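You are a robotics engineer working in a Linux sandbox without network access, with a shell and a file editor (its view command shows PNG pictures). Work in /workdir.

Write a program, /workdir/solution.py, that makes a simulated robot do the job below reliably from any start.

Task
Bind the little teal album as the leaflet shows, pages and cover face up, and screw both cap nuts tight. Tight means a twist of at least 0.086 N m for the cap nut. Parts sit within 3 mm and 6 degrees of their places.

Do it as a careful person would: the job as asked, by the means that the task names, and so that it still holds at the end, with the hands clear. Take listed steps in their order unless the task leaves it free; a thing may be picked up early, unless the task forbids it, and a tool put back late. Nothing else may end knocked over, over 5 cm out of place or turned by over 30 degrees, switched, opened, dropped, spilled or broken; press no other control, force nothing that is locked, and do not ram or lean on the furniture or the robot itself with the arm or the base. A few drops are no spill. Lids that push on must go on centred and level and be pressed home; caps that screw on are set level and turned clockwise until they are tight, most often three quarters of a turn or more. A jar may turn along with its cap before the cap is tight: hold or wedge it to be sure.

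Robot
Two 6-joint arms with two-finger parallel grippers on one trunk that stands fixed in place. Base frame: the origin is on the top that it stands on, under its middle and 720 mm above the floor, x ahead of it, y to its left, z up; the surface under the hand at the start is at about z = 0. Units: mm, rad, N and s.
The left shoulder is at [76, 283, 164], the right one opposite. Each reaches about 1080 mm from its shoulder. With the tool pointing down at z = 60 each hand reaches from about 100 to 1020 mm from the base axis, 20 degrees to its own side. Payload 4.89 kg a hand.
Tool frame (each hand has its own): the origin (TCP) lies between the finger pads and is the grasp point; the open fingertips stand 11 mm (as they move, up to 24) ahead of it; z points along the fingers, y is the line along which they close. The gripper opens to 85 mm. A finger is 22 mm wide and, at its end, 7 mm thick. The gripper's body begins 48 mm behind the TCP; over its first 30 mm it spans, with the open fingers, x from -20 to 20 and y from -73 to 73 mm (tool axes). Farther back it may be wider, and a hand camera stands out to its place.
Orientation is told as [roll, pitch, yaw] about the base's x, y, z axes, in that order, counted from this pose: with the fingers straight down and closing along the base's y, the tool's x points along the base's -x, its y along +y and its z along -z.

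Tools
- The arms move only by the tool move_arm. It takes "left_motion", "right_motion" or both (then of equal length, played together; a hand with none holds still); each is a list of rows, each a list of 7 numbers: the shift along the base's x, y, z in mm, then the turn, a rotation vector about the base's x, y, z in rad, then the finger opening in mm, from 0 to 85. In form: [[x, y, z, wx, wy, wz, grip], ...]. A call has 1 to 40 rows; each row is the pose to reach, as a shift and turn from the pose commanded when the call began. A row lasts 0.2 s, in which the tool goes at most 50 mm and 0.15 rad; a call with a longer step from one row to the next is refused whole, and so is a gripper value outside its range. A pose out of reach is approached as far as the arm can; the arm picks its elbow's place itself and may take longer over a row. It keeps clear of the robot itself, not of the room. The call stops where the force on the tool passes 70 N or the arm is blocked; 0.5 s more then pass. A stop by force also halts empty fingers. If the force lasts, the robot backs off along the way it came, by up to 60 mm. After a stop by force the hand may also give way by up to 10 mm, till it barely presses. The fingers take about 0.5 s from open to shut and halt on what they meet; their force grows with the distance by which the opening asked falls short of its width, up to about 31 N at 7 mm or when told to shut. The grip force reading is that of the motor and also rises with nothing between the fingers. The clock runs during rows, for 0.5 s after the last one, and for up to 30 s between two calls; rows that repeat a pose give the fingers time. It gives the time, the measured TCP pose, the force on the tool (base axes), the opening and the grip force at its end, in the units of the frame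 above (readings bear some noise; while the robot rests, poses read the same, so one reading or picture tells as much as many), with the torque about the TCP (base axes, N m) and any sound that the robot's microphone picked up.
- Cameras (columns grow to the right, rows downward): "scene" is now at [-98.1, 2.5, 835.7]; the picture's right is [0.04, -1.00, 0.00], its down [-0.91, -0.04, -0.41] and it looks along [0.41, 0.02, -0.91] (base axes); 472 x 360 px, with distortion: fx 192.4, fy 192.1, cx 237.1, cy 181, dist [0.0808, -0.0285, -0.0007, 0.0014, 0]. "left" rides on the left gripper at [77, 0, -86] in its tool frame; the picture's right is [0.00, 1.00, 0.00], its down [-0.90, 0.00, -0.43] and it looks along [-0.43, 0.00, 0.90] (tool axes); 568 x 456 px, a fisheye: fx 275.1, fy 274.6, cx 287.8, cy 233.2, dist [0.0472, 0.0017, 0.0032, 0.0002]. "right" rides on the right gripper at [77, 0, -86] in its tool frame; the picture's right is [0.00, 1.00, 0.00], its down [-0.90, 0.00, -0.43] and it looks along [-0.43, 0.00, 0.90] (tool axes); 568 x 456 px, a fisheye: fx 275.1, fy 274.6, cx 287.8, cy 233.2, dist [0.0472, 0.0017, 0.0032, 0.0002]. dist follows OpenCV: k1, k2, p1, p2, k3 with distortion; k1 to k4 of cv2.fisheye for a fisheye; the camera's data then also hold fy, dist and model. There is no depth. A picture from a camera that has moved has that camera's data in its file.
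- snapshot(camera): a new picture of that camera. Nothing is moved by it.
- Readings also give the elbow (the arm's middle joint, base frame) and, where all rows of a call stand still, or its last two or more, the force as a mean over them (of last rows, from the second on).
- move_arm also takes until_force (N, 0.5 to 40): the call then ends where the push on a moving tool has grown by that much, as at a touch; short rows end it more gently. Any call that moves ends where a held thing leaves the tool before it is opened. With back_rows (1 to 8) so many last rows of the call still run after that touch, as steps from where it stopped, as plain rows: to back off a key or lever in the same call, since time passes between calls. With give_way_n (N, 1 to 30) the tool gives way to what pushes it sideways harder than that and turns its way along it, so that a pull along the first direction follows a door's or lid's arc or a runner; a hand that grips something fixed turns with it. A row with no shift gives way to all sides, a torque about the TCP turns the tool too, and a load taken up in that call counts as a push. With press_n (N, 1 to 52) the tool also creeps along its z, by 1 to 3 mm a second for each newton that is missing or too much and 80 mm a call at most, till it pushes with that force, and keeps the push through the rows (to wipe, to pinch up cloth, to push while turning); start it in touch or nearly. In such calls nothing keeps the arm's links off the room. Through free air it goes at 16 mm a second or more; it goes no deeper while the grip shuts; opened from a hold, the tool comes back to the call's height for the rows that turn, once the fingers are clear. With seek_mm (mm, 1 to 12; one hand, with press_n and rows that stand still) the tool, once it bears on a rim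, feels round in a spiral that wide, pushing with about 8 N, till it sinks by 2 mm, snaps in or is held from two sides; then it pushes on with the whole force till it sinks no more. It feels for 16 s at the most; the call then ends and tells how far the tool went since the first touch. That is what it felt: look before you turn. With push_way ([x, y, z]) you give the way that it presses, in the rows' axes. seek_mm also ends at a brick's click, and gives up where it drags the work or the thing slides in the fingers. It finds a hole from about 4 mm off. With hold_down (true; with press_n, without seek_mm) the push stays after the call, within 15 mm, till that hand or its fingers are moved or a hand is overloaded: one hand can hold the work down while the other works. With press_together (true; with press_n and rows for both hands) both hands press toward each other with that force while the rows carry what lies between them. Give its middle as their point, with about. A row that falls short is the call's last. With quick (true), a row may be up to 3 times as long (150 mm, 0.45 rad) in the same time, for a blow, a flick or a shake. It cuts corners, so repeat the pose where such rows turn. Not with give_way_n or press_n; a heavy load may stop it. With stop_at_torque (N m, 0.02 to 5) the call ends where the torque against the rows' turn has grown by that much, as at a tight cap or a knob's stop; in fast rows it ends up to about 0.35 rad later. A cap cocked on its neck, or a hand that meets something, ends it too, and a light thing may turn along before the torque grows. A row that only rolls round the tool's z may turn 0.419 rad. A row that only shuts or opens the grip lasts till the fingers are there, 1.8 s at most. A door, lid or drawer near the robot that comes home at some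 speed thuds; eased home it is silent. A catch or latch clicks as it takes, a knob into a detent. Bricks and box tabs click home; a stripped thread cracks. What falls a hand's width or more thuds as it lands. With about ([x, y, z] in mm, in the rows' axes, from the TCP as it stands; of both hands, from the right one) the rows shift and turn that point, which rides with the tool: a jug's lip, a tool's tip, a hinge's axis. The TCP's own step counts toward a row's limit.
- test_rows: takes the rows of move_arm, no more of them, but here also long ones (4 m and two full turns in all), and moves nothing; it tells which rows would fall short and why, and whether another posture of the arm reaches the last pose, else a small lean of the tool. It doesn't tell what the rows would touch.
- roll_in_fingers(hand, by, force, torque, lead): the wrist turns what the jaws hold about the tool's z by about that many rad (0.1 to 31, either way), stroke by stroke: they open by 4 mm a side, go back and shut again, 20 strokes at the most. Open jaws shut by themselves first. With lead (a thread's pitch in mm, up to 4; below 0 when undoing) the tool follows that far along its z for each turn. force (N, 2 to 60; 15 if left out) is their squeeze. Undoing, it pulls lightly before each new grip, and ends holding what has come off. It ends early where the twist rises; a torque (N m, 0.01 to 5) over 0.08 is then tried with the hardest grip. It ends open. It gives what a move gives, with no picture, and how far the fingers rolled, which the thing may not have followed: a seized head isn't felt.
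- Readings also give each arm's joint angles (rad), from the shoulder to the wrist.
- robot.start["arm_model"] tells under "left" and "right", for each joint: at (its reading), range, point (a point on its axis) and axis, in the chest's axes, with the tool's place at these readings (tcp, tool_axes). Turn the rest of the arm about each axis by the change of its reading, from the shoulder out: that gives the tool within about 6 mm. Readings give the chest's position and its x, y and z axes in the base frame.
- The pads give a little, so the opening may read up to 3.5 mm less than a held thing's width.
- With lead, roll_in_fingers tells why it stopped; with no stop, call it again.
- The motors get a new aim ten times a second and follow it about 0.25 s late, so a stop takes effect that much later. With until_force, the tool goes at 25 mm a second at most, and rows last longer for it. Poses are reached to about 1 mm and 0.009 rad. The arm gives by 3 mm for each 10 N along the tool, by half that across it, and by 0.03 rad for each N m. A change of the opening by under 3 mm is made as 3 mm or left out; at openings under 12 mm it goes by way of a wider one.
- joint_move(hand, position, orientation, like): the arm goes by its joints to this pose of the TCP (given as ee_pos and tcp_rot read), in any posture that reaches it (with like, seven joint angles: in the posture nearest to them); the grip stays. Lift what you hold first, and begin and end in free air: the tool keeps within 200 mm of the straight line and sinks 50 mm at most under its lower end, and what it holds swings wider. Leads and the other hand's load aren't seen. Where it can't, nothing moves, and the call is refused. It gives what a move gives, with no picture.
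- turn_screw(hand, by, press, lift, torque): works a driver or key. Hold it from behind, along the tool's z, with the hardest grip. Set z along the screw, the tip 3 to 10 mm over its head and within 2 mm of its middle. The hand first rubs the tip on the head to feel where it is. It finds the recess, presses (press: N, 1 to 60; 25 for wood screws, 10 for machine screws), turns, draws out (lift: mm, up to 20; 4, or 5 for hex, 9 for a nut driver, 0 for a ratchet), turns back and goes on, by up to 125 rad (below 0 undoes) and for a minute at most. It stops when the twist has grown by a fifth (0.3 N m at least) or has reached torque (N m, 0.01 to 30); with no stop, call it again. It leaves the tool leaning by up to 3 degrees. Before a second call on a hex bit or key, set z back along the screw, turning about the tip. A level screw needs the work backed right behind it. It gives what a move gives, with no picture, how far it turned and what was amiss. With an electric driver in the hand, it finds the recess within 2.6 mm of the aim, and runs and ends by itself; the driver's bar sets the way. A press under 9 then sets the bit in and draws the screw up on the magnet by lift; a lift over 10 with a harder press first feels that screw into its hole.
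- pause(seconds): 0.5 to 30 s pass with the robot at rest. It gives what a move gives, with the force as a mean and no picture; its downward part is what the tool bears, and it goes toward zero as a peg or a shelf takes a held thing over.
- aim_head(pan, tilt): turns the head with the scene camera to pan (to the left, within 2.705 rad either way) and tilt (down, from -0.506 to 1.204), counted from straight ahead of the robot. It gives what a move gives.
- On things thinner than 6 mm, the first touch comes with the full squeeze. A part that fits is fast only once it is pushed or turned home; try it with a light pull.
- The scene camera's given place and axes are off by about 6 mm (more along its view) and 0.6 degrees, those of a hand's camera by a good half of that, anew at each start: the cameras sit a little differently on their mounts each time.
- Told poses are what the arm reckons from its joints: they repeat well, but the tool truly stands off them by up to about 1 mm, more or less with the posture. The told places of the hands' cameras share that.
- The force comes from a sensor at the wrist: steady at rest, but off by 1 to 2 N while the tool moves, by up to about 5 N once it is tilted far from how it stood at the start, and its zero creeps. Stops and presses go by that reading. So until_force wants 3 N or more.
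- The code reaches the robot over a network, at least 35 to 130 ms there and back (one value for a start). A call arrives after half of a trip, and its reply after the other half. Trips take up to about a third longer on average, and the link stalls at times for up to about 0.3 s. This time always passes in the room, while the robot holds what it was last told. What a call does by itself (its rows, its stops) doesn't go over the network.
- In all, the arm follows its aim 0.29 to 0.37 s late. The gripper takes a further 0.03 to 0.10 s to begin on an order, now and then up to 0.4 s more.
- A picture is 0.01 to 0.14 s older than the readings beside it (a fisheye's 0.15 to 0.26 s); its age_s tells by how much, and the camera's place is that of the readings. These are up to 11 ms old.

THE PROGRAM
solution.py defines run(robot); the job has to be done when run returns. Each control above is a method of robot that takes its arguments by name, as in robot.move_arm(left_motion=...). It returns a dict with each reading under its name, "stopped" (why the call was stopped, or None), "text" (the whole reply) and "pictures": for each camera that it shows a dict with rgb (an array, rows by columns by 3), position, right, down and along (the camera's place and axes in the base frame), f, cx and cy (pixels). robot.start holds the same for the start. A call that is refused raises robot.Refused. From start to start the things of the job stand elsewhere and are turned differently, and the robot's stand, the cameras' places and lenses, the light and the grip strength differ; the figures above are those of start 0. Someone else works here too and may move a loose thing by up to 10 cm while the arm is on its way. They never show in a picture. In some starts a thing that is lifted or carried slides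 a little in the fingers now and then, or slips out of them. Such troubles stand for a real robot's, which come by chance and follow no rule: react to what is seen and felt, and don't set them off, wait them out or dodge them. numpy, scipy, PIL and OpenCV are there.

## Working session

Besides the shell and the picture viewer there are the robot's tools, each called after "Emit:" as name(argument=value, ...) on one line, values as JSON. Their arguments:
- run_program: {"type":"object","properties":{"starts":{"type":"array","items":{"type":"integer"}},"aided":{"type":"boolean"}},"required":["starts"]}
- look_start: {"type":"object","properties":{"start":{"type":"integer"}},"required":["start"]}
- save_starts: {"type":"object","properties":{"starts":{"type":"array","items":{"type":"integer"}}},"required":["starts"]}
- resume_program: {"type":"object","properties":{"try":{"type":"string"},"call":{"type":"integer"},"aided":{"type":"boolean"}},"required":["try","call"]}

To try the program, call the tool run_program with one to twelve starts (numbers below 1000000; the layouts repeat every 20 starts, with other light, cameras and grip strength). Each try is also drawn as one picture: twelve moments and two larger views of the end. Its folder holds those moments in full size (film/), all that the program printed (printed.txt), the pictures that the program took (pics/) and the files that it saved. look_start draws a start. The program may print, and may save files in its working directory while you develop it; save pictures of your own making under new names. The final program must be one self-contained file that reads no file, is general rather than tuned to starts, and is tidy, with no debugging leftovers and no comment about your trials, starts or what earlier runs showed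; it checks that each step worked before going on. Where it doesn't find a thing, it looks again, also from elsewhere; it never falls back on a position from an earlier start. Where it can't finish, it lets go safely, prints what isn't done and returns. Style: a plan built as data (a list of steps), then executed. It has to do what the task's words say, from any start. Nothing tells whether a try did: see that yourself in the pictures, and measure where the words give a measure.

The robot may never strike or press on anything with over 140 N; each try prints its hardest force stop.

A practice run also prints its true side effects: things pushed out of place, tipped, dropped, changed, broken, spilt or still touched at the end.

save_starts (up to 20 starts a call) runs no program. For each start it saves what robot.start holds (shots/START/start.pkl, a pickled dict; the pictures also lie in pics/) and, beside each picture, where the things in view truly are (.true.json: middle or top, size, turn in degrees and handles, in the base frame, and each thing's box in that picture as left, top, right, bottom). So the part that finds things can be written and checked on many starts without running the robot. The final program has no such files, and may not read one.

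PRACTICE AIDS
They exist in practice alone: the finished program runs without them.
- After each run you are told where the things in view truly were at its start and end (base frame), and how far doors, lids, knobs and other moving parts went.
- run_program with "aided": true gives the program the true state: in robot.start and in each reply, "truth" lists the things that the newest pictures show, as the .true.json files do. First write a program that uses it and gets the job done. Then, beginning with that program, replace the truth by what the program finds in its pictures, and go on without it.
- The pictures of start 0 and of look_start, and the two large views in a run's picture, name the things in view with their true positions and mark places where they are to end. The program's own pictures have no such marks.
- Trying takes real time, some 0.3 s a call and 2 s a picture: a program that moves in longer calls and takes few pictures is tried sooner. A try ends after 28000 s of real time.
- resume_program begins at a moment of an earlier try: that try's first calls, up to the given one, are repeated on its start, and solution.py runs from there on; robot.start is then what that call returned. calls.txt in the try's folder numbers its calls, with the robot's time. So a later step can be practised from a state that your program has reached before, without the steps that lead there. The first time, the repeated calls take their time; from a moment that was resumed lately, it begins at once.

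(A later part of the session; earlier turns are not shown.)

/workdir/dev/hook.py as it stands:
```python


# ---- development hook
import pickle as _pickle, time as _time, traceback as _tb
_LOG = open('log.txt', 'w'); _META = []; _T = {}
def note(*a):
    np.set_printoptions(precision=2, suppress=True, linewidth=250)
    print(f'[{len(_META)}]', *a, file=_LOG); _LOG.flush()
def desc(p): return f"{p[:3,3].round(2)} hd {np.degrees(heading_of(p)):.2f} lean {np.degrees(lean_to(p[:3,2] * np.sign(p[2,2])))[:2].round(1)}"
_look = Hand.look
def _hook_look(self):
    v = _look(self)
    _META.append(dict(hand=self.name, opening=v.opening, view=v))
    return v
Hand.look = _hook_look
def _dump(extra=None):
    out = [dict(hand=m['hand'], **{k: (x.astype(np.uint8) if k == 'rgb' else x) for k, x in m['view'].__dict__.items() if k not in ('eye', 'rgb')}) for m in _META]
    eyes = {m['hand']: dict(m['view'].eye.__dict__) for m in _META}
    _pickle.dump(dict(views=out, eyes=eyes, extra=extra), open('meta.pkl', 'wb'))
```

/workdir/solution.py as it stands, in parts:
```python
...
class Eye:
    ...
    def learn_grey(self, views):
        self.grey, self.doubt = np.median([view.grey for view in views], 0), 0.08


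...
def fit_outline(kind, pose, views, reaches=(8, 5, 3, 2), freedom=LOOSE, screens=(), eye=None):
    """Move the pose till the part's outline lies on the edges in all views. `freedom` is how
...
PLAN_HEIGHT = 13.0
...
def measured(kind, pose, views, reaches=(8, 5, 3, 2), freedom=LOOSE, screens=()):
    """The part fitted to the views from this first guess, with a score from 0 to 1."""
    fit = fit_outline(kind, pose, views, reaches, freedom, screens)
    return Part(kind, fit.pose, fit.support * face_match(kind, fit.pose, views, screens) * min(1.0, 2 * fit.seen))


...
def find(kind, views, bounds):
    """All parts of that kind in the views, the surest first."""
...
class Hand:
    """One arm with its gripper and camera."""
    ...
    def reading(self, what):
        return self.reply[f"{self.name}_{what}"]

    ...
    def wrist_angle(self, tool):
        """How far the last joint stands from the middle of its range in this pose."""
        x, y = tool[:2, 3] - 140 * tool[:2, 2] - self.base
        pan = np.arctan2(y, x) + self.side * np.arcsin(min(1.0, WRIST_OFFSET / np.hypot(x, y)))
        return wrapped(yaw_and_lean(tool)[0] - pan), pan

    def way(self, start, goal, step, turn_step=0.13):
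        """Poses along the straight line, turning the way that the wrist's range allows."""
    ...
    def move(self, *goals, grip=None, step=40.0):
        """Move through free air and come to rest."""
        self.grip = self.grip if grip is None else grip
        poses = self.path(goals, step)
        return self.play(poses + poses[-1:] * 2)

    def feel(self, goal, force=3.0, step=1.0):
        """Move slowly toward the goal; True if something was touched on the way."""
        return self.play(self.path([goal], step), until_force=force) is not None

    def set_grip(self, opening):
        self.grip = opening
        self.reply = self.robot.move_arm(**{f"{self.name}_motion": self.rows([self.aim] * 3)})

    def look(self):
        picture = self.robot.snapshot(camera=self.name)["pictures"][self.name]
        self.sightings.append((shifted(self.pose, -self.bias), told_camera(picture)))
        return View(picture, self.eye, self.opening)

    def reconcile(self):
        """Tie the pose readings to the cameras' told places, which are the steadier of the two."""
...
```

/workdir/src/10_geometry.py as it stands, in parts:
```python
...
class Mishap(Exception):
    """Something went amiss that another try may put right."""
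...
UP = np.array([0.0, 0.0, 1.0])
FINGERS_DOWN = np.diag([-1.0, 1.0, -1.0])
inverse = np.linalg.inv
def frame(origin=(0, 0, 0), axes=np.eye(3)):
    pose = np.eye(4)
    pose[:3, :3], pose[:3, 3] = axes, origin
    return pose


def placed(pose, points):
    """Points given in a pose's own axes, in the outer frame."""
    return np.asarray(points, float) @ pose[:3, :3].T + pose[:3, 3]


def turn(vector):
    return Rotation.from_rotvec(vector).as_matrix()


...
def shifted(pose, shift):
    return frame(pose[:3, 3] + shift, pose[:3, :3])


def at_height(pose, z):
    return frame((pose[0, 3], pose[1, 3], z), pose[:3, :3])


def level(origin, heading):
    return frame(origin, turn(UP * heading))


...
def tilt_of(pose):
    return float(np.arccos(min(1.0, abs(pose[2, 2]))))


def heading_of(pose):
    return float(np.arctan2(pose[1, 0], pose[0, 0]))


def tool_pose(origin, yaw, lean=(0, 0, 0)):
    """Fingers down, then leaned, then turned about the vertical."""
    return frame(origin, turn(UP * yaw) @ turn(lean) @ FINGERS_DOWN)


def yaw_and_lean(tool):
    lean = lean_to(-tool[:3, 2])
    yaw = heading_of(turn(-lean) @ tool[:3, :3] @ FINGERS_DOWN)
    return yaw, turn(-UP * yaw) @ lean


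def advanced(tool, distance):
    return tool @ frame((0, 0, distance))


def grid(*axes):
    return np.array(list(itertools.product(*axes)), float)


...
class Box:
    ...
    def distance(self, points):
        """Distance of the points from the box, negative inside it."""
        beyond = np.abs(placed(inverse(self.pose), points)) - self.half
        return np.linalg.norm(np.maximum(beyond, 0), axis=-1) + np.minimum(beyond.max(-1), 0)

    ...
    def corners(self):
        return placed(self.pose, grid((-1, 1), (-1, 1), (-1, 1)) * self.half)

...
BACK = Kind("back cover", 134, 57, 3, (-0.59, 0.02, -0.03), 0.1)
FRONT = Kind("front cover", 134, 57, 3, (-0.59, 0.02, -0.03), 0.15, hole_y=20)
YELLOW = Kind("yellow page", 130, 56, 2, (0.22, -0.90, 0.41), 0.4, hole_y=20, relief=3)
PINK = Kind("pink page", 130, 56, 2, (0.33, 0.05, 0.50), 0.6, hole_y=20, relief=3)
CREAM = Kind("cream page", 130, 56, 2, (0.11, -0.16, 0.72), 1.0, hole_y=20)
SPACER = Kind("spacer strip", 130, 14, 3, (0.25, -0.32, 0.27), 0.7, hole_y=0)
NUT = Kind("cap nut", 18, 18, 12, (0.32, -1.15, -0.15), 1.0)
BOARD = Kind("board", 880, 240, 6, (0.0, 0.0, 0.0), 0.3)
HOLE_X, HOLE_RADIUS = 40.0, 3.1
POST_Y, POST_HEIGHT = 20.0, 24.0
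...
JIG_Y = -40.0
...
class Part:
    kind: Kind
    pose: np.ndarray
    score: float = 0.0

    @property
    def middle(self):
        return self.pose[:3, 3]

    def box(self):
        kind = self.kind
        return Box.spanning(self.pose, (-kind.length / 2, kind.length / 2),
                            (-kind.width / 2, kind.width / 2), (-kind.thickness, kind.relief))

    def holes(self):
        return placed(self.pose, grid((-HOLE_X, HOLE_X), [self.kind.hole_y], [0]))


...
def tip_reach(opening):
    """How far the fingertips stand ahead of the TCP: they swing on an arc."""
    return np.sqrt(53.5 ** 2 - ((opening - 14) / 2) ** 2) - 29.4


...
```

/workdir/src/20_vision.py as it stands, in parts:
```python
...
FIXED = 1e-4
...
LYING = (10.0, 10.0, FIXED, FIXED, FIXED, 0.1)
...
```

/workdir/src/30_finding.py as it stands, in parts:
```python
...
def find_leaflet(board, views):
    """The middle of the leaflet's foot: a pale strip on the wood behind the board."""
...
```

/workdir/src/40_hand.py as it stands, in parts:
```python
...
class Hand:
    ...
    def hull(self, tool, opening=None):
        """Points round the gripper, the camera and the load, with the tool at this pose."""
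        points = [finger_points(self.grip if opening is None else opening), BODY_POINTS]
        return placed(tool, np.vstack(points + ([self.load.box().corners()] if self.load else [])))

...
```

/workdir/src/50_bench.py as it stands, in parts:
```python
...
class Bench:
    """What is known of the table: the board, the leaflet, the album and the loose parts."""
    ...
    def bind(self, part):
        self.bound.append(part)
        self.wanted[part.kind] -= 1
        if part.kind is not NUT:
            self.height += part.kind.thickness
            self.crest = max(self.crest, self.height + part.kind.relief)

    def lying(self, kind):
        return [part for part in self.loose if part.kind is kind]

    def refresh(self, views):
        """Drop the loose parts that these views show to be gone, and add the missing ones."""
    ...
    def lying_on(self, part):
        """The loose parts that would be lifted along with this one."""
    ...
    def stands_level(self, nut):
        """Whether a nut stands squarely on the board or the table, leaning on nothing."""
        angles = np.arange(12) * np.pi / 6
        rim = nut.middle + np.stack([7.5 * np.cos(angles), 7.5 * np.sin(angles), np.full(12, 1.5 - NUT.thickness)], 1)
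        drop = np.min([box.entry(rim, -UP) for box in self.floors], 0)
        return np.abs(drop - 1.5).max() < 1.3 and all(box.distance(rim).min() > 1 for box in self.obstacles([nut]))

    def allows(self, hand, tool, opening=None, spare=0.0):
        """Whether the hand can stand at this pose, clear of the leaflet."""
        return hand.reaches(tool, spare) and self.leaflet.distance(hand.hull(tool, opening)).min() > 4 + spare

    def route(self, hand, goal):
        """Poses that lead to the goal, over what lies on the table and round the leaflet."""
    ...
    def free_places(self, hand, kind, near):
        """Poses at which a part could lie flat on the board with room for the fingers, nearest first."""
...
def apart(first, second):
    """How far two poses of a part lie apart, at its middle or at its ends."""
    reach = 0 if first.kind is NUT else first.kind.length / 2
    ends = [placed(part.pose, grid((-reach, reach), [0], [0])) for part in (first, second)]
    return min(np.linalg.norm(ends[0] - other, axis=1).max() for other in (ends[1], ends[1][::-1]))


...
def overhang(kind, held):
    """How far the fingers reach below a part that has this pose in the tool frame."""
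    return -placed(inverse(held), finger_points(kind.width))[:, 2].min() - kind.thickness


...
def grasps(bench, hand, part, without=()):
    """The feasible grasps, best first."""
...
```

```bash
cd /workdir && cat > src/60_job.py <<'EOF'
# ---------------------------------------------------------------- the job

HIGH = 330.0
# Rounds of places (x, y to the hand's own side, z, yaw) from which to look over the table.
LOOKOUTS = [
    [(335, 390, 225, 0.0), (335, 220, 225, 0.0), (335, 50, 225, 0.0)],
    [(320, 470, 190, 1.2), (300, 300, 190, 2.2), (280, 140, 190, 2.2), (260, 0, 190, 0.6)],
    [(380, 560, 300, 0.0), (370, 330, 300, -0.8), (350, 110, 300, -0.8)],
]
SQUEEZE = 5.0
TIGHT_TORQUE = 0.14
THREAD_PITCH = 0.8
TRIES = 10


class Job:
    def __init__(self, robot, wanted):
        self.robot, self.wanted = robot, wanted
        self.hands = [Hand(robot, "left"), Hand(robot, "right")]
        self.bench = self.busy = None

    # ------------------------------------------------------------ moving about

    def use(self, hand):
        """Only one hand at a time is over the board; the other waits at its own side."""
        if self.busy not in (None, hand):
            self.park(self.busy)
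        self.busy = hand
        return hand

    def hand_for(self, spot):
        if self.busy and abs(spot[1]) < 60:
            return self.busy
        return self.hands[0 if spot[1] > 0 else 1]

    def park(self, hand):
        rest = tool_pose((400, 540 * hand.side, HIGH), 0)
        if self.bench and hand.aim[2, 3] < 200:
            self.travel(hand, rest)
        else:
            hand.move(at_height(hand.aim, HIGH), rest)
        self.busy = None

    def travel(self, hand, goal, grip=None):
        hand.move(*self.bench.route(hand, goal), grip=grip, step=30.0 if hand.load else 45.0)

    def look_at(self, hand, spot, yaw, height=85.0):
        """A view of the spot from the nearest place over it that the hand can take."""
        shifts = sorted(grid(np.arange(-100, 101, 25), np.arange(-100, 101, 25), [height]), key=np.linalg.norm)
        for shift, turned in itertools.product(shifts, (0, np.pi)):
            pose = tool_pose(spot + shift, yaw + turned)
            if self.bench.allows(hand, pose, 85.0, 4.0):
                self.travel(hand, pose, grip=85.0)
                return hand.look()
        raise Mishap(f"the {hand.name} hand cannot get over a part")

    def look_round(self, hand, lookouts):
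        self.use(hand)
        views = []
        for x, y, z, yaw in lookouts:
            pose = tool_pose((x, y * hand.side, z), yaw * hand.side)
            if self.bench is None:
                hand.move(at_height(pose, max(z, hand.aim[2, 3])), pose)
            elif self.bench.allows(hand, pose, 85.0, 4.0):
                self.travel(hand, pose, grip=85.0)
            views.append(hand.look())
        return views

    # ------------------------------------------------------------ the survey

    def survey(self):
        """Find the album, calibrate both cameras on it, then find all the rest."""
        for hand in self.hands:
            self.park(hand)
        views = []
        for lookouts in LOOKOUTS:
            for hand in self.hands:
                views += self.look_round(hand, lookouts)
                hand.eye.learn_grey([view for view in views if view.eye is hand.eye])
            covers = [cover for cover in find(BACK, views) if cover.score > 0.65]
            if covers:
                break
        else:
            raise Mishap("the back cover is not to be seen")
        guess = level((*covers[0].middle[:2], BOARD.thickness + BACK.thickness), heading_of(covers[0].pose))
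        for hand in self.hands[::-1]:
            self.calibrate(self.use(hand), guess, [view for view in views if view.eye is hand.eye])
        board = fit_outline(BOARD, self.busy.jig @ frame((0, -JIG_Y, -BACK.thickness)), views, freedom=LYING).pose
        leaflet = find_leaflet(board, views)
        note("board", desc(board), "leaflet", leaflet is not None and desc(leaflet))  #DEV
        if leaflet is None:
            raise Mishap("the leaflet is not to be seen")
        self.bench = Bench(board, leaflet, self.wanted)
        self.bench.refresh(views)

    def calibrate(self, hand, guess, far_views):
        """Measure the back cover and the camera's true mounting together, from both ends and by touch."""
        views, heading = [], heading_of(guess)
        for height, turned, ahead in ((130, np.pi, 40), (52, np.pi, 10), (130, 0, 40), (52, 0, 10)):
            pose = tool_pose(guess[:3, 3] + UP * height, heading + turned) @ frame((-ahead, 0, 0))
            hand.move(at_height(pose, max(pose[2, 3], hand.aim[2, 3])), pose, grip=85.0)
            views.append(hand.look())
        hand.reconcile()
        fit = fit_outline(BACK, guess, views, (20, 14, 9, 6, 4), (10, 10, 1, FIXED, FIXED, 0.1), eye=hand.eye)
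        if fit.support < 0.55:
            raise Mishap(f"the {hand.name} camera does not make out the back cover")
        over = tool_pose(placed(fit.pose, (0, -8, tip_reach(14))), heading)
        hand.move(shifted(over, UP * 30), shifted(over, UP * 6), grip=14.0)
        touched = hand.feel(shifted(over, UP * -5))
        top = hand.pose[2, 3] - tip_reach(hand.opening)
        hand.move(shifted(over, UP * 50))
        if not touched or abs(top - fit.pose[2, 3]) > 3:
            raise Mishap("the back cover is not felt where it is seen")
        fit = fit_outline(BACK, at_height(fit.pose, top), views + far_views, (4, 3, 2, 2), LYING, eye=hand.eye)
        hand.jig = fit_outline(BACK, fit.pose, views, (2, 2), LYING).pose
        note("jig", hand.name, desc(hand.jig), round(fit.support, 2), hand.eye.error[:3, 3])  #DEV

    # ------------------------------------------------------------ picking up and laying down

    def locate(self, kind):
        """The loose part of that kind that is easiest to take; looks round if none is known."""
        bench = self.bench
        for lookouts in LOOKOUTS:
            for hand in sorted(self.hands, key=lambda hand: hand is not self.busy):
                if not bench.lying(kind):
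                    bench.refresh(self.look_round(hand, lookouts))
        if not bench.lying(kind):
            raise Mishap(f"no {kind.name} is to be seen")

        def trouble(part):
            options = grasps(bench, self.hand_for(part.middle), part)
            return 5 * len(bench.lying_on(part)) + (options[0].cost if options else 20) + part.failures
        return min(bench.lying(kind), key=trouble)

    def inspect(self, hand, part):
        """Measure the part from close by: narrow parts from the side too."""
        options = grasps(self.bench, hand, part)
        yaw = yaw_and_lean(options[0].tool)[0] if options else heading_of(part.pose)
        views = []
        for turned in (np.pi / 2, 0) if part.kind.width < 30 else (0,):
            views.append(self.look_at(hand, part.middle, yaw + turned))
            self.bench.refresh(views[-1:])
            if part not in self.bench.loose:
                raise Mishap(f"the {part.kind.name} is no longer where it was")
        now = measured(part.kind, part.pose, views, (6, 4, 3, 2, 2))
        note("inspect", part.kind.name, desc(now.pose), round(now.score, 2))  #DEV
        if now.score < PLAUSIBLE:
            self.bench.loose.remove(part)
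            raise Mishap(f"the {part.kind.name} is not clearly seen")
        part.pose = now.pose
        return views

    def take(self, part, aside=()):
        """Pick the part up, first setting aside what is in the way. Gives the hand."""
        bench = self.bench
        hand = self.use(self.hand_for(part.middle))
        views = self.inspect(hand, part)
        options = grasps(bench, hand, part)
        others = [other for other in bench.loose if other is not part and other not in aside]
        in_the_way = [other for other in bench.lying_on(part) if other in others]
        if not options:
            in_the_way += [other for other in others
                           if other.box().distance(part.middle) < 100 and grasps(bench, hand, part, [other])]
        if in_the_way:
            note("in the way", in_the_way[0].kind.name)  #DEV
            self.lay_down(self.take(in_the_way[0], (*aside, part)), away_from=part)
            return self.take(part, (*aside, in_the_way[0]))
        if not options:
            part.failures += 3
            raise Mishap(f"there is no room to grasp the {part.kind.name}")
        grasp = options[min(part.failures * 3, len(options) - 1)]
        note("grasp", desc(grasp.tool), "open", grasp.opening, "grounded", grasp.grounded, "cost", round(grasp.cost, 2))  #DEV
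        self.travel(hand, advanced(grasp.tool, -60), grip=grasp.opening)
        hand.move(advanced(grasp.tool, -28))
        view = hand.look()
        now = measured(part.kind, part.pose, [view], (5, 3, 2))
        note("last look", desc(now.pose), round(now.score, 2))  #DEV
        if now.score < PLAUSIBLE or apart(now, part) > 4:
            bench.refresh([view])
            raise Mishap(f"the {part.kind.name} has moved")
        pose = measured(part.kind, part.pose, views + [view], (3, 2)).pose
        grasp.tool, part.pose = pose @ inverse(part.pose) @ grasp.tool, pose
        part.failures += 1
        self.grip(hand, part, grasp)
        return hand

    def grip(self, hand, part, grasp):
        """Lower the fingers round the part, shut them, lift, and see how it sits in them."""
        kind = part.kind
        swing = tip_reach(kind.width) - tip_reach(grasp.opening)
        touched = hand.feel(advanced(grasp.tool, -4), step=2.5) \
            or hand.feel(advanced(grasp.tool, swing + 2.5 if grasp.grounded else 0), step=0.8)
        short = placed(inverse(hand.pose), grasp.tool[:3, 3])[2]
        if touched and short > 2.0:
            raise Mishap(f"the fingers met something above the {kind.name}")
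        steep = kind is SPACER and abs(part.pose[2, 1]) > 0.4
        hand.set_grip(0.0 if steep else kind.width - SQUEEZE, back_off=max(0.0, swing - 0.6) if touched else 0.0)
        held = inverse(hand.pose) @ part.pose
        hand.load = Part(kind, shifted(held, (0, -held[1, 3], 0)))
        note("gripped", "opening", hand.opening, "force", hand.reading("finger_force"), hand.reading("force"), "short", round(short, 2))  #DEV
        if not hand.holding or hand.opening > kind.width + 2:
            hand.load = None
            raise Mishap(f"the fingers did not take hold of the {kind.name}")
        self.bench.loose.remove(part)
        hand.load.failures = part.failures
        hand.move(advanced(hand.aim, -12), shifted(advanced(hand.aim, -12), UP * 22), step=6.0)
        self.check_load(hand)

    def check_load(self, hand):
        """Measure the held part in the fingers. Gives its pose in the base frame."""
        load = hand.load
        if not hand.holding:
            raise Mishap(f"the {load.kind.name} slipped out of the fingers")
        view = hand.look()
        best = Part(load.kind, view.tool @ load.pose)
        for shift, pitch in grid((0, -12, 12), (0, -0.25, 0.25)):
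            guess = view.tool @ load.pose @ frame((shift, 0, 0), turn((0, pitch * (load.kind is not NUT), 0)))
            now = measured(load.kind, guess, [view], (12, 8, 5, 3, 2, 2))
            best = max(best, now, key=lambda part: part.score)
            if best.score > 0.7:
                break
        load.score = best.score
        note("in hand", desc(inverse(view.tool @ frame(axes=FINGERS_DOWN)) @ best.pose), round(best.score, 2), "was", desc(frame(axes=FINGERS_DOWN) @ load.pose), "opening", hand.opening)  #DEV
        if best.score > PLAUSIBLE:
            load.pose = inverse(view.tool) @ best.pose
        return view.tool @ load.pose

    def lay_down(self, hand, away_from=None):
        """Lay the held part flat on a free place of the board."""
        bench, load = self.bench, hand.load
        roll = np.arctan2(-load.pose[1, 2], -load.pose[2, 2]) if load.kind is SPACER else 0.0
        on_edge = hand.opening < 8 or abs(roll) > 0.6
        held = frame(load.pose[:3, 3], turn((0.6, 0, 0)) @ FINGERS_DOWN) if on_edge else load.pose
        for place in bench.free_places(hand, load.kind, hand.aim):
            tool = place @ inverse(held)
            tool = shifted(tool, UP * (bench.board[2, 3] - hand.hull(tool)[:, 2].min()))
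            if bench.allows(hand, tool, spare=4.0) and (away_from is None or away_from.box().distance(place[:3, 3]) > 50):
                break
        else:
            raise Mishap(f"there is no free place for the {load.kind.name}")
        note("lay down", load.kind.name, desc(place), "on edge", on_edge)  #DEV
        self.travel(hand, shifted(tool, UP * 8))
        hand.feel(shifted(tool, UP * -3))
        if on_edge:
            hand.move(shifted(hand.aim, UP * 5))
        self.let_go(hand, 14.0)
        bench.loose.append(Part(load.kind, place, failures=max(0, load.failures - 1)))

    def let_go(self, hand, spare):
        hand.set_grip(hand.load.kind.width + spare)
        hand.load = None
        hand.move(advanced(hand.aim, -22), step=8.0)

    def tidy_hand(self):
        """After a mishap: free the hand, and look for anything that it has lost."""
        hand = self.busy
        if self.bench is None or hand is None:
            return
        if hand.holding:
            self.lay_down(hand)
        elif hand.load:
            hand.load = None
            self.bench.refresh([self.look_at(hand, at_height(hand.aim, PLAN_HEIGHT)[:3, 3], yaw_and_lean(hand.aim)[0], 150)])
        elif hand.hull(hand.aim)[:, 2].min() < CARRY_HEIGHT - 5:
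            hand.set_grip(min(85.0, hand.opening + 6))
            hand.move(advanced(hand.aim, -25), step=8.0)

    # ------------------------------------------------------------ threading the leaves

    def seat(self, hand, kind):
        """Where the next leaf belongs."""
        return hand.jig @ frame((0, POST_Y - kind.hole_y, self.bench.height + kind.thickness))

    def on_posts(self, part):
        holes = placed(inverse(self.bench.jig), part.holes())
        return np.abs(np.abs(holes[:, :2]) - (HOLE_X, POST_Y)).max() < 3 and holes[:, 1].min() > 0 \
            and holes[:, 2].max() < POST_HEIGHT

    def thread(self, kind):
        """Put the next leaf over both posts."""
        part = self.locate(kind)
        if self.on_posts(part):
            hand = self.use(self.hand_for(part.middle))
            self.bench.loose.remove(part)
        else:
            hand = self.take(part)
            load = hand.load
            if load.score < PLAUSIBLE or overhang(kind, load.pose) > MOST_OVERHANG or tilt_of(load.pose) > 0.6 \
                    or hand.opening < kind.width - 5:
                raise Mishap(f"the {kind.name} sits askew in the fingers")
            self.lower_onto_posts(hand)
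            self.let_go(hand, 8.0)
        self.check_seated(hand, kind)

    def lower_onto_posts(self, hand):
        load = hand.load
        seats = [self.seat(hand, load.kind) @ frame(axes=turn(UP * angle))
                 for angle in ((0, np.pi) if load.kind is SPACER else (0,))]
        seat = min(seats, key=lambda seat: abs(hand.wrist_angle(seat @ inverse(load.pose))[0]))
        tips = hand.jig[2, 3] + POST_HEIGHT
        over = at_height(seat, tips + load.kind.thickness + 2.5)
        self.travel(hand, shifted(over @ inverse(load.pose), UP * 8))
        for dx, dy in ((0, 0), (0, 0), (0.7, 0), (-0.7, 0), (0, 0.7), (0, -0.7)):
            self.line_up(hand, over @ frame((dx, dy, 0)))
            if overhang(load.kind, load.pose) > MOST_OVERHANG + 1:
                raise Mishap(f"the {load.kind.name} has slid in the fingers")
            floor = hand.jig[2, 3] + self.bench.crest + 0.8
            hand.feel(shifted(hand.aim, UP * (floor - hand.hull(hand.pose)[:, 2].min())))
            part = Part(load.kind, self.check_load(hand))
            note("lowered", desc(part.pose), "holes", placed(inverse(hand.jig), part.holes()).ravel())  #DEV
            if load.score > PLAUSIBLE and part.holes()[:, 2].max() - load.kind.thickness < tips - 2.5:
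                return
            hand.move(shifted(hand.aim, UP * (tips + 8 - part.box().corners()[:, 2].min())), step=6.0)
        raise Mishap(f"the {load.kind.name} does not go over the posts")

    def line_up(self, hand, goal):
        """Bring the held part to this pose, as the camera sees it."""
        load, nudge = hand.load, np.zeros(3)
        for _ in range(5):
            tool = shifted(goal @ inverse(load.pose), nudge)
            hand.move(shifted(tool, UP * 4), tool, step=4.0)
            before, part = load.pose, Part(load.kind, self.check_load(hand))
            if load.score < PLAUSIBLE:
                raise Mishap(f"the {load.kind.name} is not clearly seen in the fingers")
            wanted = Part(load.kind, goal)
            misses = (wanted.middle - part.middle)[None] if load.kind is NUT else wanted.holes() - part.holes()
            note("line up", misses.ravel(), "nudge", nudge)  #DEV
            if np.linalg.norm(misses[:, :2], axis=1).max() < 0.4 and np.abs(misses[:, 2]).max() < 1.5:
                return
            if np.linalg.norm(before[:3, 3] - load.pose[:3, 3]) < 0.8:
                nudge += 0.6 * np.clip(misses.mean(0), -1, 1) * (1, 1, 0)

    def check_seated(self, hand, kind):
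        """See that the leaf lies down on the stack; press it there if it hangs on the posts."""
        seat = self.seat(hand, kind)
        for _ in range(3):
            view = self.look_at(hand, seat[:3, 3], yaw_and_lean(hand.aim)[0], 55)
            part = max((measured(kind, shifted(seat, UP * rise), [view], (6, 4, 3, 2)) for rise in (0, 5)),
                       key=lambda part: part.score)
            rise = placed(inverse(seat), placed(part.pose, grid((-60, 60), (-kind.width / 2, kind.width / 2), [0])))[:, 2]
            note("seated?", desc(part.pose), round(part.score, 2), "rise", rise)  #DEV
            if part.score < SURE or not self.on_posts(part):
                self.bench.refresh([view])
                raise Mishap(f"the {kind.name} did not stay on the posts")
            if abs(rise.mean()) < 1.3 and np.abs(rise).max() < 2.5:
                self.bench.bind(part)
                return
            press = tool_pose(placed(hand.jig, (0, POST_Y, self.bench.height + kind.thickness + tip_reach(0))), heading_of(seat))
            self.travel(hand, shifted(press, UP * (rise.max() + 4)), grip=0.0)
            hand.feel(shifted(press, UP * -2), force=5.0)
        self.bench.loose.append(part)
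        raise Mishap(f"the {kind.name} does not lie down on the stack")

    # ------------------------------------------------------------ the cap nuts

    def screw(self, post_x):
        """Set a cap nut on that post and turn it tight."""
        nut = self.locate(NUT)
        hand = self.take(nut)
        if tilt_of(hand.load.pose) > 0.05 or not self.bench.stands_level(nut):
            raise Mishap("the cap nut has to be stood level first")
        tip = placed(hand.jig, (post_x, POST_Y, POST_HEIGHT))
        tool = tool_pose(tip, hand.wrist_angle(frame(tip, FINGERS_DOWN))[1])
        over = frame(tip + UP * (NUT.thickness + 2.5), tool[:3, :3] @ hand.load.pose[:3, :3])
        self.travel(hand, shifted(over @ inverse(hand.load.pose), UP * 8))
        self.line_up(hand, over)
        hand.feel(shifted(hand.aim, UP * -14), force=4.0, step=0.7)
        note("nut bottom over tip", (hand.pose @ hand.load.pose)[2, 3] - NUT.thickness - tip[2])  #DEV
        hand.look()
        for _ in range(4):
            hand.reply = self.robot.roll_in_fingers(hand=hand.name, by=31.0, force=20.0, torque=TIGHT_TORQUE, lead=THREAD_PITCH)
            hand.aim, hand.grip = hand.pose, hand.opening
            note("roll", {k: v for k, v in hand.reply.items() if k not in ("truth", "pictures", "text") and not k.startswith(("left", "right", "chest", "head"))}, desc(hand.pose), hand.reading("moment"), hand.reading("force"), hand.opening)  #DEV
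            hand.look()
            if hand.reply["stopped"]:
                break
        self.let_go(hand, 12.0)
        view = self.look_at(hand, tip, yaw_and_lean(hand.aim)[0], 55)
        nut = measured(NUT, frame(placed(hand.jig, (post_x, POST_Y, self.bench.height + NUT.thickness))), [view])
        note("nut", desc(nut.pose), round(nut.score, 2))  #DEV
        self.bench.bind(nut)

    def withdraw(self):
        if self.busy:
            self.park(self.busy)

    def persist(self, step, arguments):
        """Carry out a step, beginning it anew after a mishap. Gives None, or the last mishap."""
        for attempt in range(TRIES):
            try:
                if attempt:
                    self.tidy_hand()
                return step(self, *arguments)
            except (Mishap, self.robot.Refused) as mishap:
                note("MISHAP", mishap)  #DEV
                reason = str(mishap)
        return reason


LEAVES = [YELLOW, SPACER, PINK, SPACER, CREAM, FRONT]

PLAN = [
    ("find the album and its parts", Job.survey, ()),
    *[(f"thread the {kind.name} onto the posts", Job.thread, (kind,)) for kind in LEAVES],
    ("screw the first cap nut tight", Job.screw, (-HOLE_X,)),
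    ("screw the second cap nut tight", Job.screw, (HOLE_X,)),
    ("take the hands away", Job.withdraw, ()),
]


def run(robot):
    job = Job(robot, LEAVES + [NUT, NUT])
    for index, (name, step, arguments) in enumerate(PLAN):
        note("=====", name)  #DEV
        reason = job.persist(step, arguments)
        if reason:
            job.persist(Job.tidy_hand, ())
            job.persist(Job.withdraw, ())
            print(f"Stopped: {reason}. Not done:", "; ".join(name for name, _, _ in PLAN[index:-1]))
            return
    print("The album is bound.")
EOF
python3 - <<'EOF'
s=open('/workdir/src/10_geometry.py').read()
s=s.replace("    score: float = 0.0\n","    score: float = 0.0\n    failures: int = 0\n")
open('/workdir/src/10_geometry.py','w').write(s)
EOF
cat >> dev/hook.py <<'EOF'
_run = run
def run(robot):
    try:
        _run(robot)
    except Exception:
        note(_tb.format_exc()); print(_tb.format_exc()[-600:])
    finally:
        _dump()
EOF
cat > build.sh <<'EOF'
#!/bin/bash
# build.sh dev | final
cd /workdir
if [ "$1" = final ]; then cat src/*.py | grep -v '#DEV$' > solution.py; else cat src/*.py dev/hook.py > solution.py; fi
python3 -c "import ast;ast.parse(open('solution.py').read())" && wc -l solution.py
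EOF
chmod +x build.sh; sed -i 's/^TRIES = 10/TRIES = 4/' src/60_job.py; ./build.sh dev
```

```text
1414 solution.py
```

Emit:
run_program(starts=[6,10], aided=true)

```text
start 6: the program ran to its end; ended at 324 s after 160 calls; force stops 0; side effects: none; picture: runs/014_start6/film.png
truly, at the start (base frame, mm): yellow album page middle [395.0, -235.0, 19.0], turned -92.0 degrees; spacer strip middle [404.0, 357.0, 13.0], turned -97.0 degrees; pink album page middle [464.0, 214.0, 11.0], turned -178.0 degrees; spacer strip middle [270.0, -235.0, 8.0], turned 163.0 degrees; cream album page middle [375.0, 98.0, 17.0], turned 101.0 degrees; front cover middle [290.0, -395.0, 18.0], turned -88.0 degrees; cap nut middle [291.0, 115.0, 12.0], turned 30.0 degrees; cap nut middle [395.0, -371.0, 12.0], turned -81.0 degrees; iron heat dial middle [820.0, 45.0, 238.0], turned to 0.0 degrees (shut 0.0, open 270.0); iron middle [820.0, 60.0, 235.0], turned -90.0 degrees; album leaflet middle [570.0, -65.0, 133.0], turned -90.0 degrees; quilt square middle [818.0, -382.0, 160.0], its own corners [[973.0, -210.0, 160.0], [669.0, -228.0, 163.0], [674.0, -534.0, 161.0], [977.0, -518.0, 167.0]], 100% lying open; ironing board middle [820.0, -350.0, -281.0], turned -90.0 degrees; album project board middle [340.0, -65.0, 8.0], turned -90.0 degrees
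truly, at the end (base frame, mm): yellow album page middle [300.0, -65.0, 12.0], turned -90.0 degrees; pink album page middle [300.0, -65.0, 17.0], turned -90.0 degrees; spacer strip middle [341.0, -65.0, 9.0], turned -90.0 degrees; cream album page middle [375.0, 98.0, 17.0], turned 101.0 degrees; front cover middle [290.0, -395.0, 18.0], turned -88.0 degrees; cap nut middle [291.0, 115.0, 12.0], turned 30.0 degrees; cap nut middle [395.0, -371.0, 12.0], turned -81.0 degrees
truly, parts that move: iron heat dial turns from 0 (shut) to 270 (open) degrees: 0 at the start, 0 to 0 on the way, 0 at the end
Stopped: there is no room to grasp the spacer strip. Not done: thread the spacer strip onto the posts; thread the cream page onto the posts; thread the front cover onto the posts; screw the first cap nut tight; screw the second cap nut tight

start 10: the program ran to its end; ended at 170 s after 82 calls; force stops 0; side effects: none; picture: runs/014_start10/film.png
truly, at the start (base frame, mm): yellow album page middle [340.0, -255.0, 9.0], turned 53.0 degrees; spacer strip middle [210.0, 41.0, 7.0], turned 5.0 degrees; pink album page middle [461.0, 312.0, 8.0], turned 23.0 degrees; spacer strip middle [399.0, -451.0, 17.0], turned -166.0 degrees; cream album page middle [395.0, 105.0, 17.0], turned -91.0 degrees; front cover middle [290.0, -395.0, 18.0], turned -88.0 degrees; cap nut middle [213.0, -165.0, 9.0], turned 152.0 degrees; cap nut middle [397.0, -501.0, 12.0], turned 139.0 degrees; album leaflet middle [570.0, -65.0, 133.0], turned -90.0 degrees; iron heat dial middle [820.0, 45.0, 238.0], turned to 0.0 degrees (shut 0.0, open 270.0); iron middle [820.0, 60.0, 235.0], turned -90.0 degrees; quilt square middle [818.0, -382.0, 160.0], its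 own corners [[973.0, -210.0, 160.0], [669.0, -227.0, 163.0], [674.0, -534.0, 161.0], [977.0, -518.0, 167.0]], 100% lying open; album project board middle [340.0, -65.0, 8.0], turned -90.0 degrees; back cover middle [300.0, -65.0, 20.0], turned -90.0 degrees; ironing board middle [820.0, -350.0, -281.0], turned -90.0 degrees
truly, at the end (base frame, mm): yellow album page middle [298.0, -236.0, 9.0], turned 52.0 degrees; spacer strip middle [210.0, 41.0, 7.0], turned 5.0 degrees; pink album page middle [461.0, 312.0, 8.0], turned 23.0 degrees; spacer strip middle [399.0, -451.0, 17.0], turned -166.0 degrees; cream album page middle [395.0, 105.0, 17.0], turned -91.0 degrees; front cover middle [290.0, -395.0, 18.0], turned -88.0 degrees; cap nut middle [213.0, -165.0, 9.0], turned 152.0 degrees; cap nut middle [397.0, -501.0, 12.0], turned 139.0 degrees
truly, parts that move: iron heat dial turns from 0 (shut) to 270 (open) degrees: 0 at the start, 0 to 0 on the way, 0 at the end
Stopped: the yellow page has moved. Not done: thread the yellow page onto the posts; thread the spacer strip onto the posts; thread the pink page onto the posts; thread the spacer strip onto the posts; thread the cream page onto the posts; thread the front cover onto the posts; screw the first cap nut tight; screw the second cap nut tight
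```

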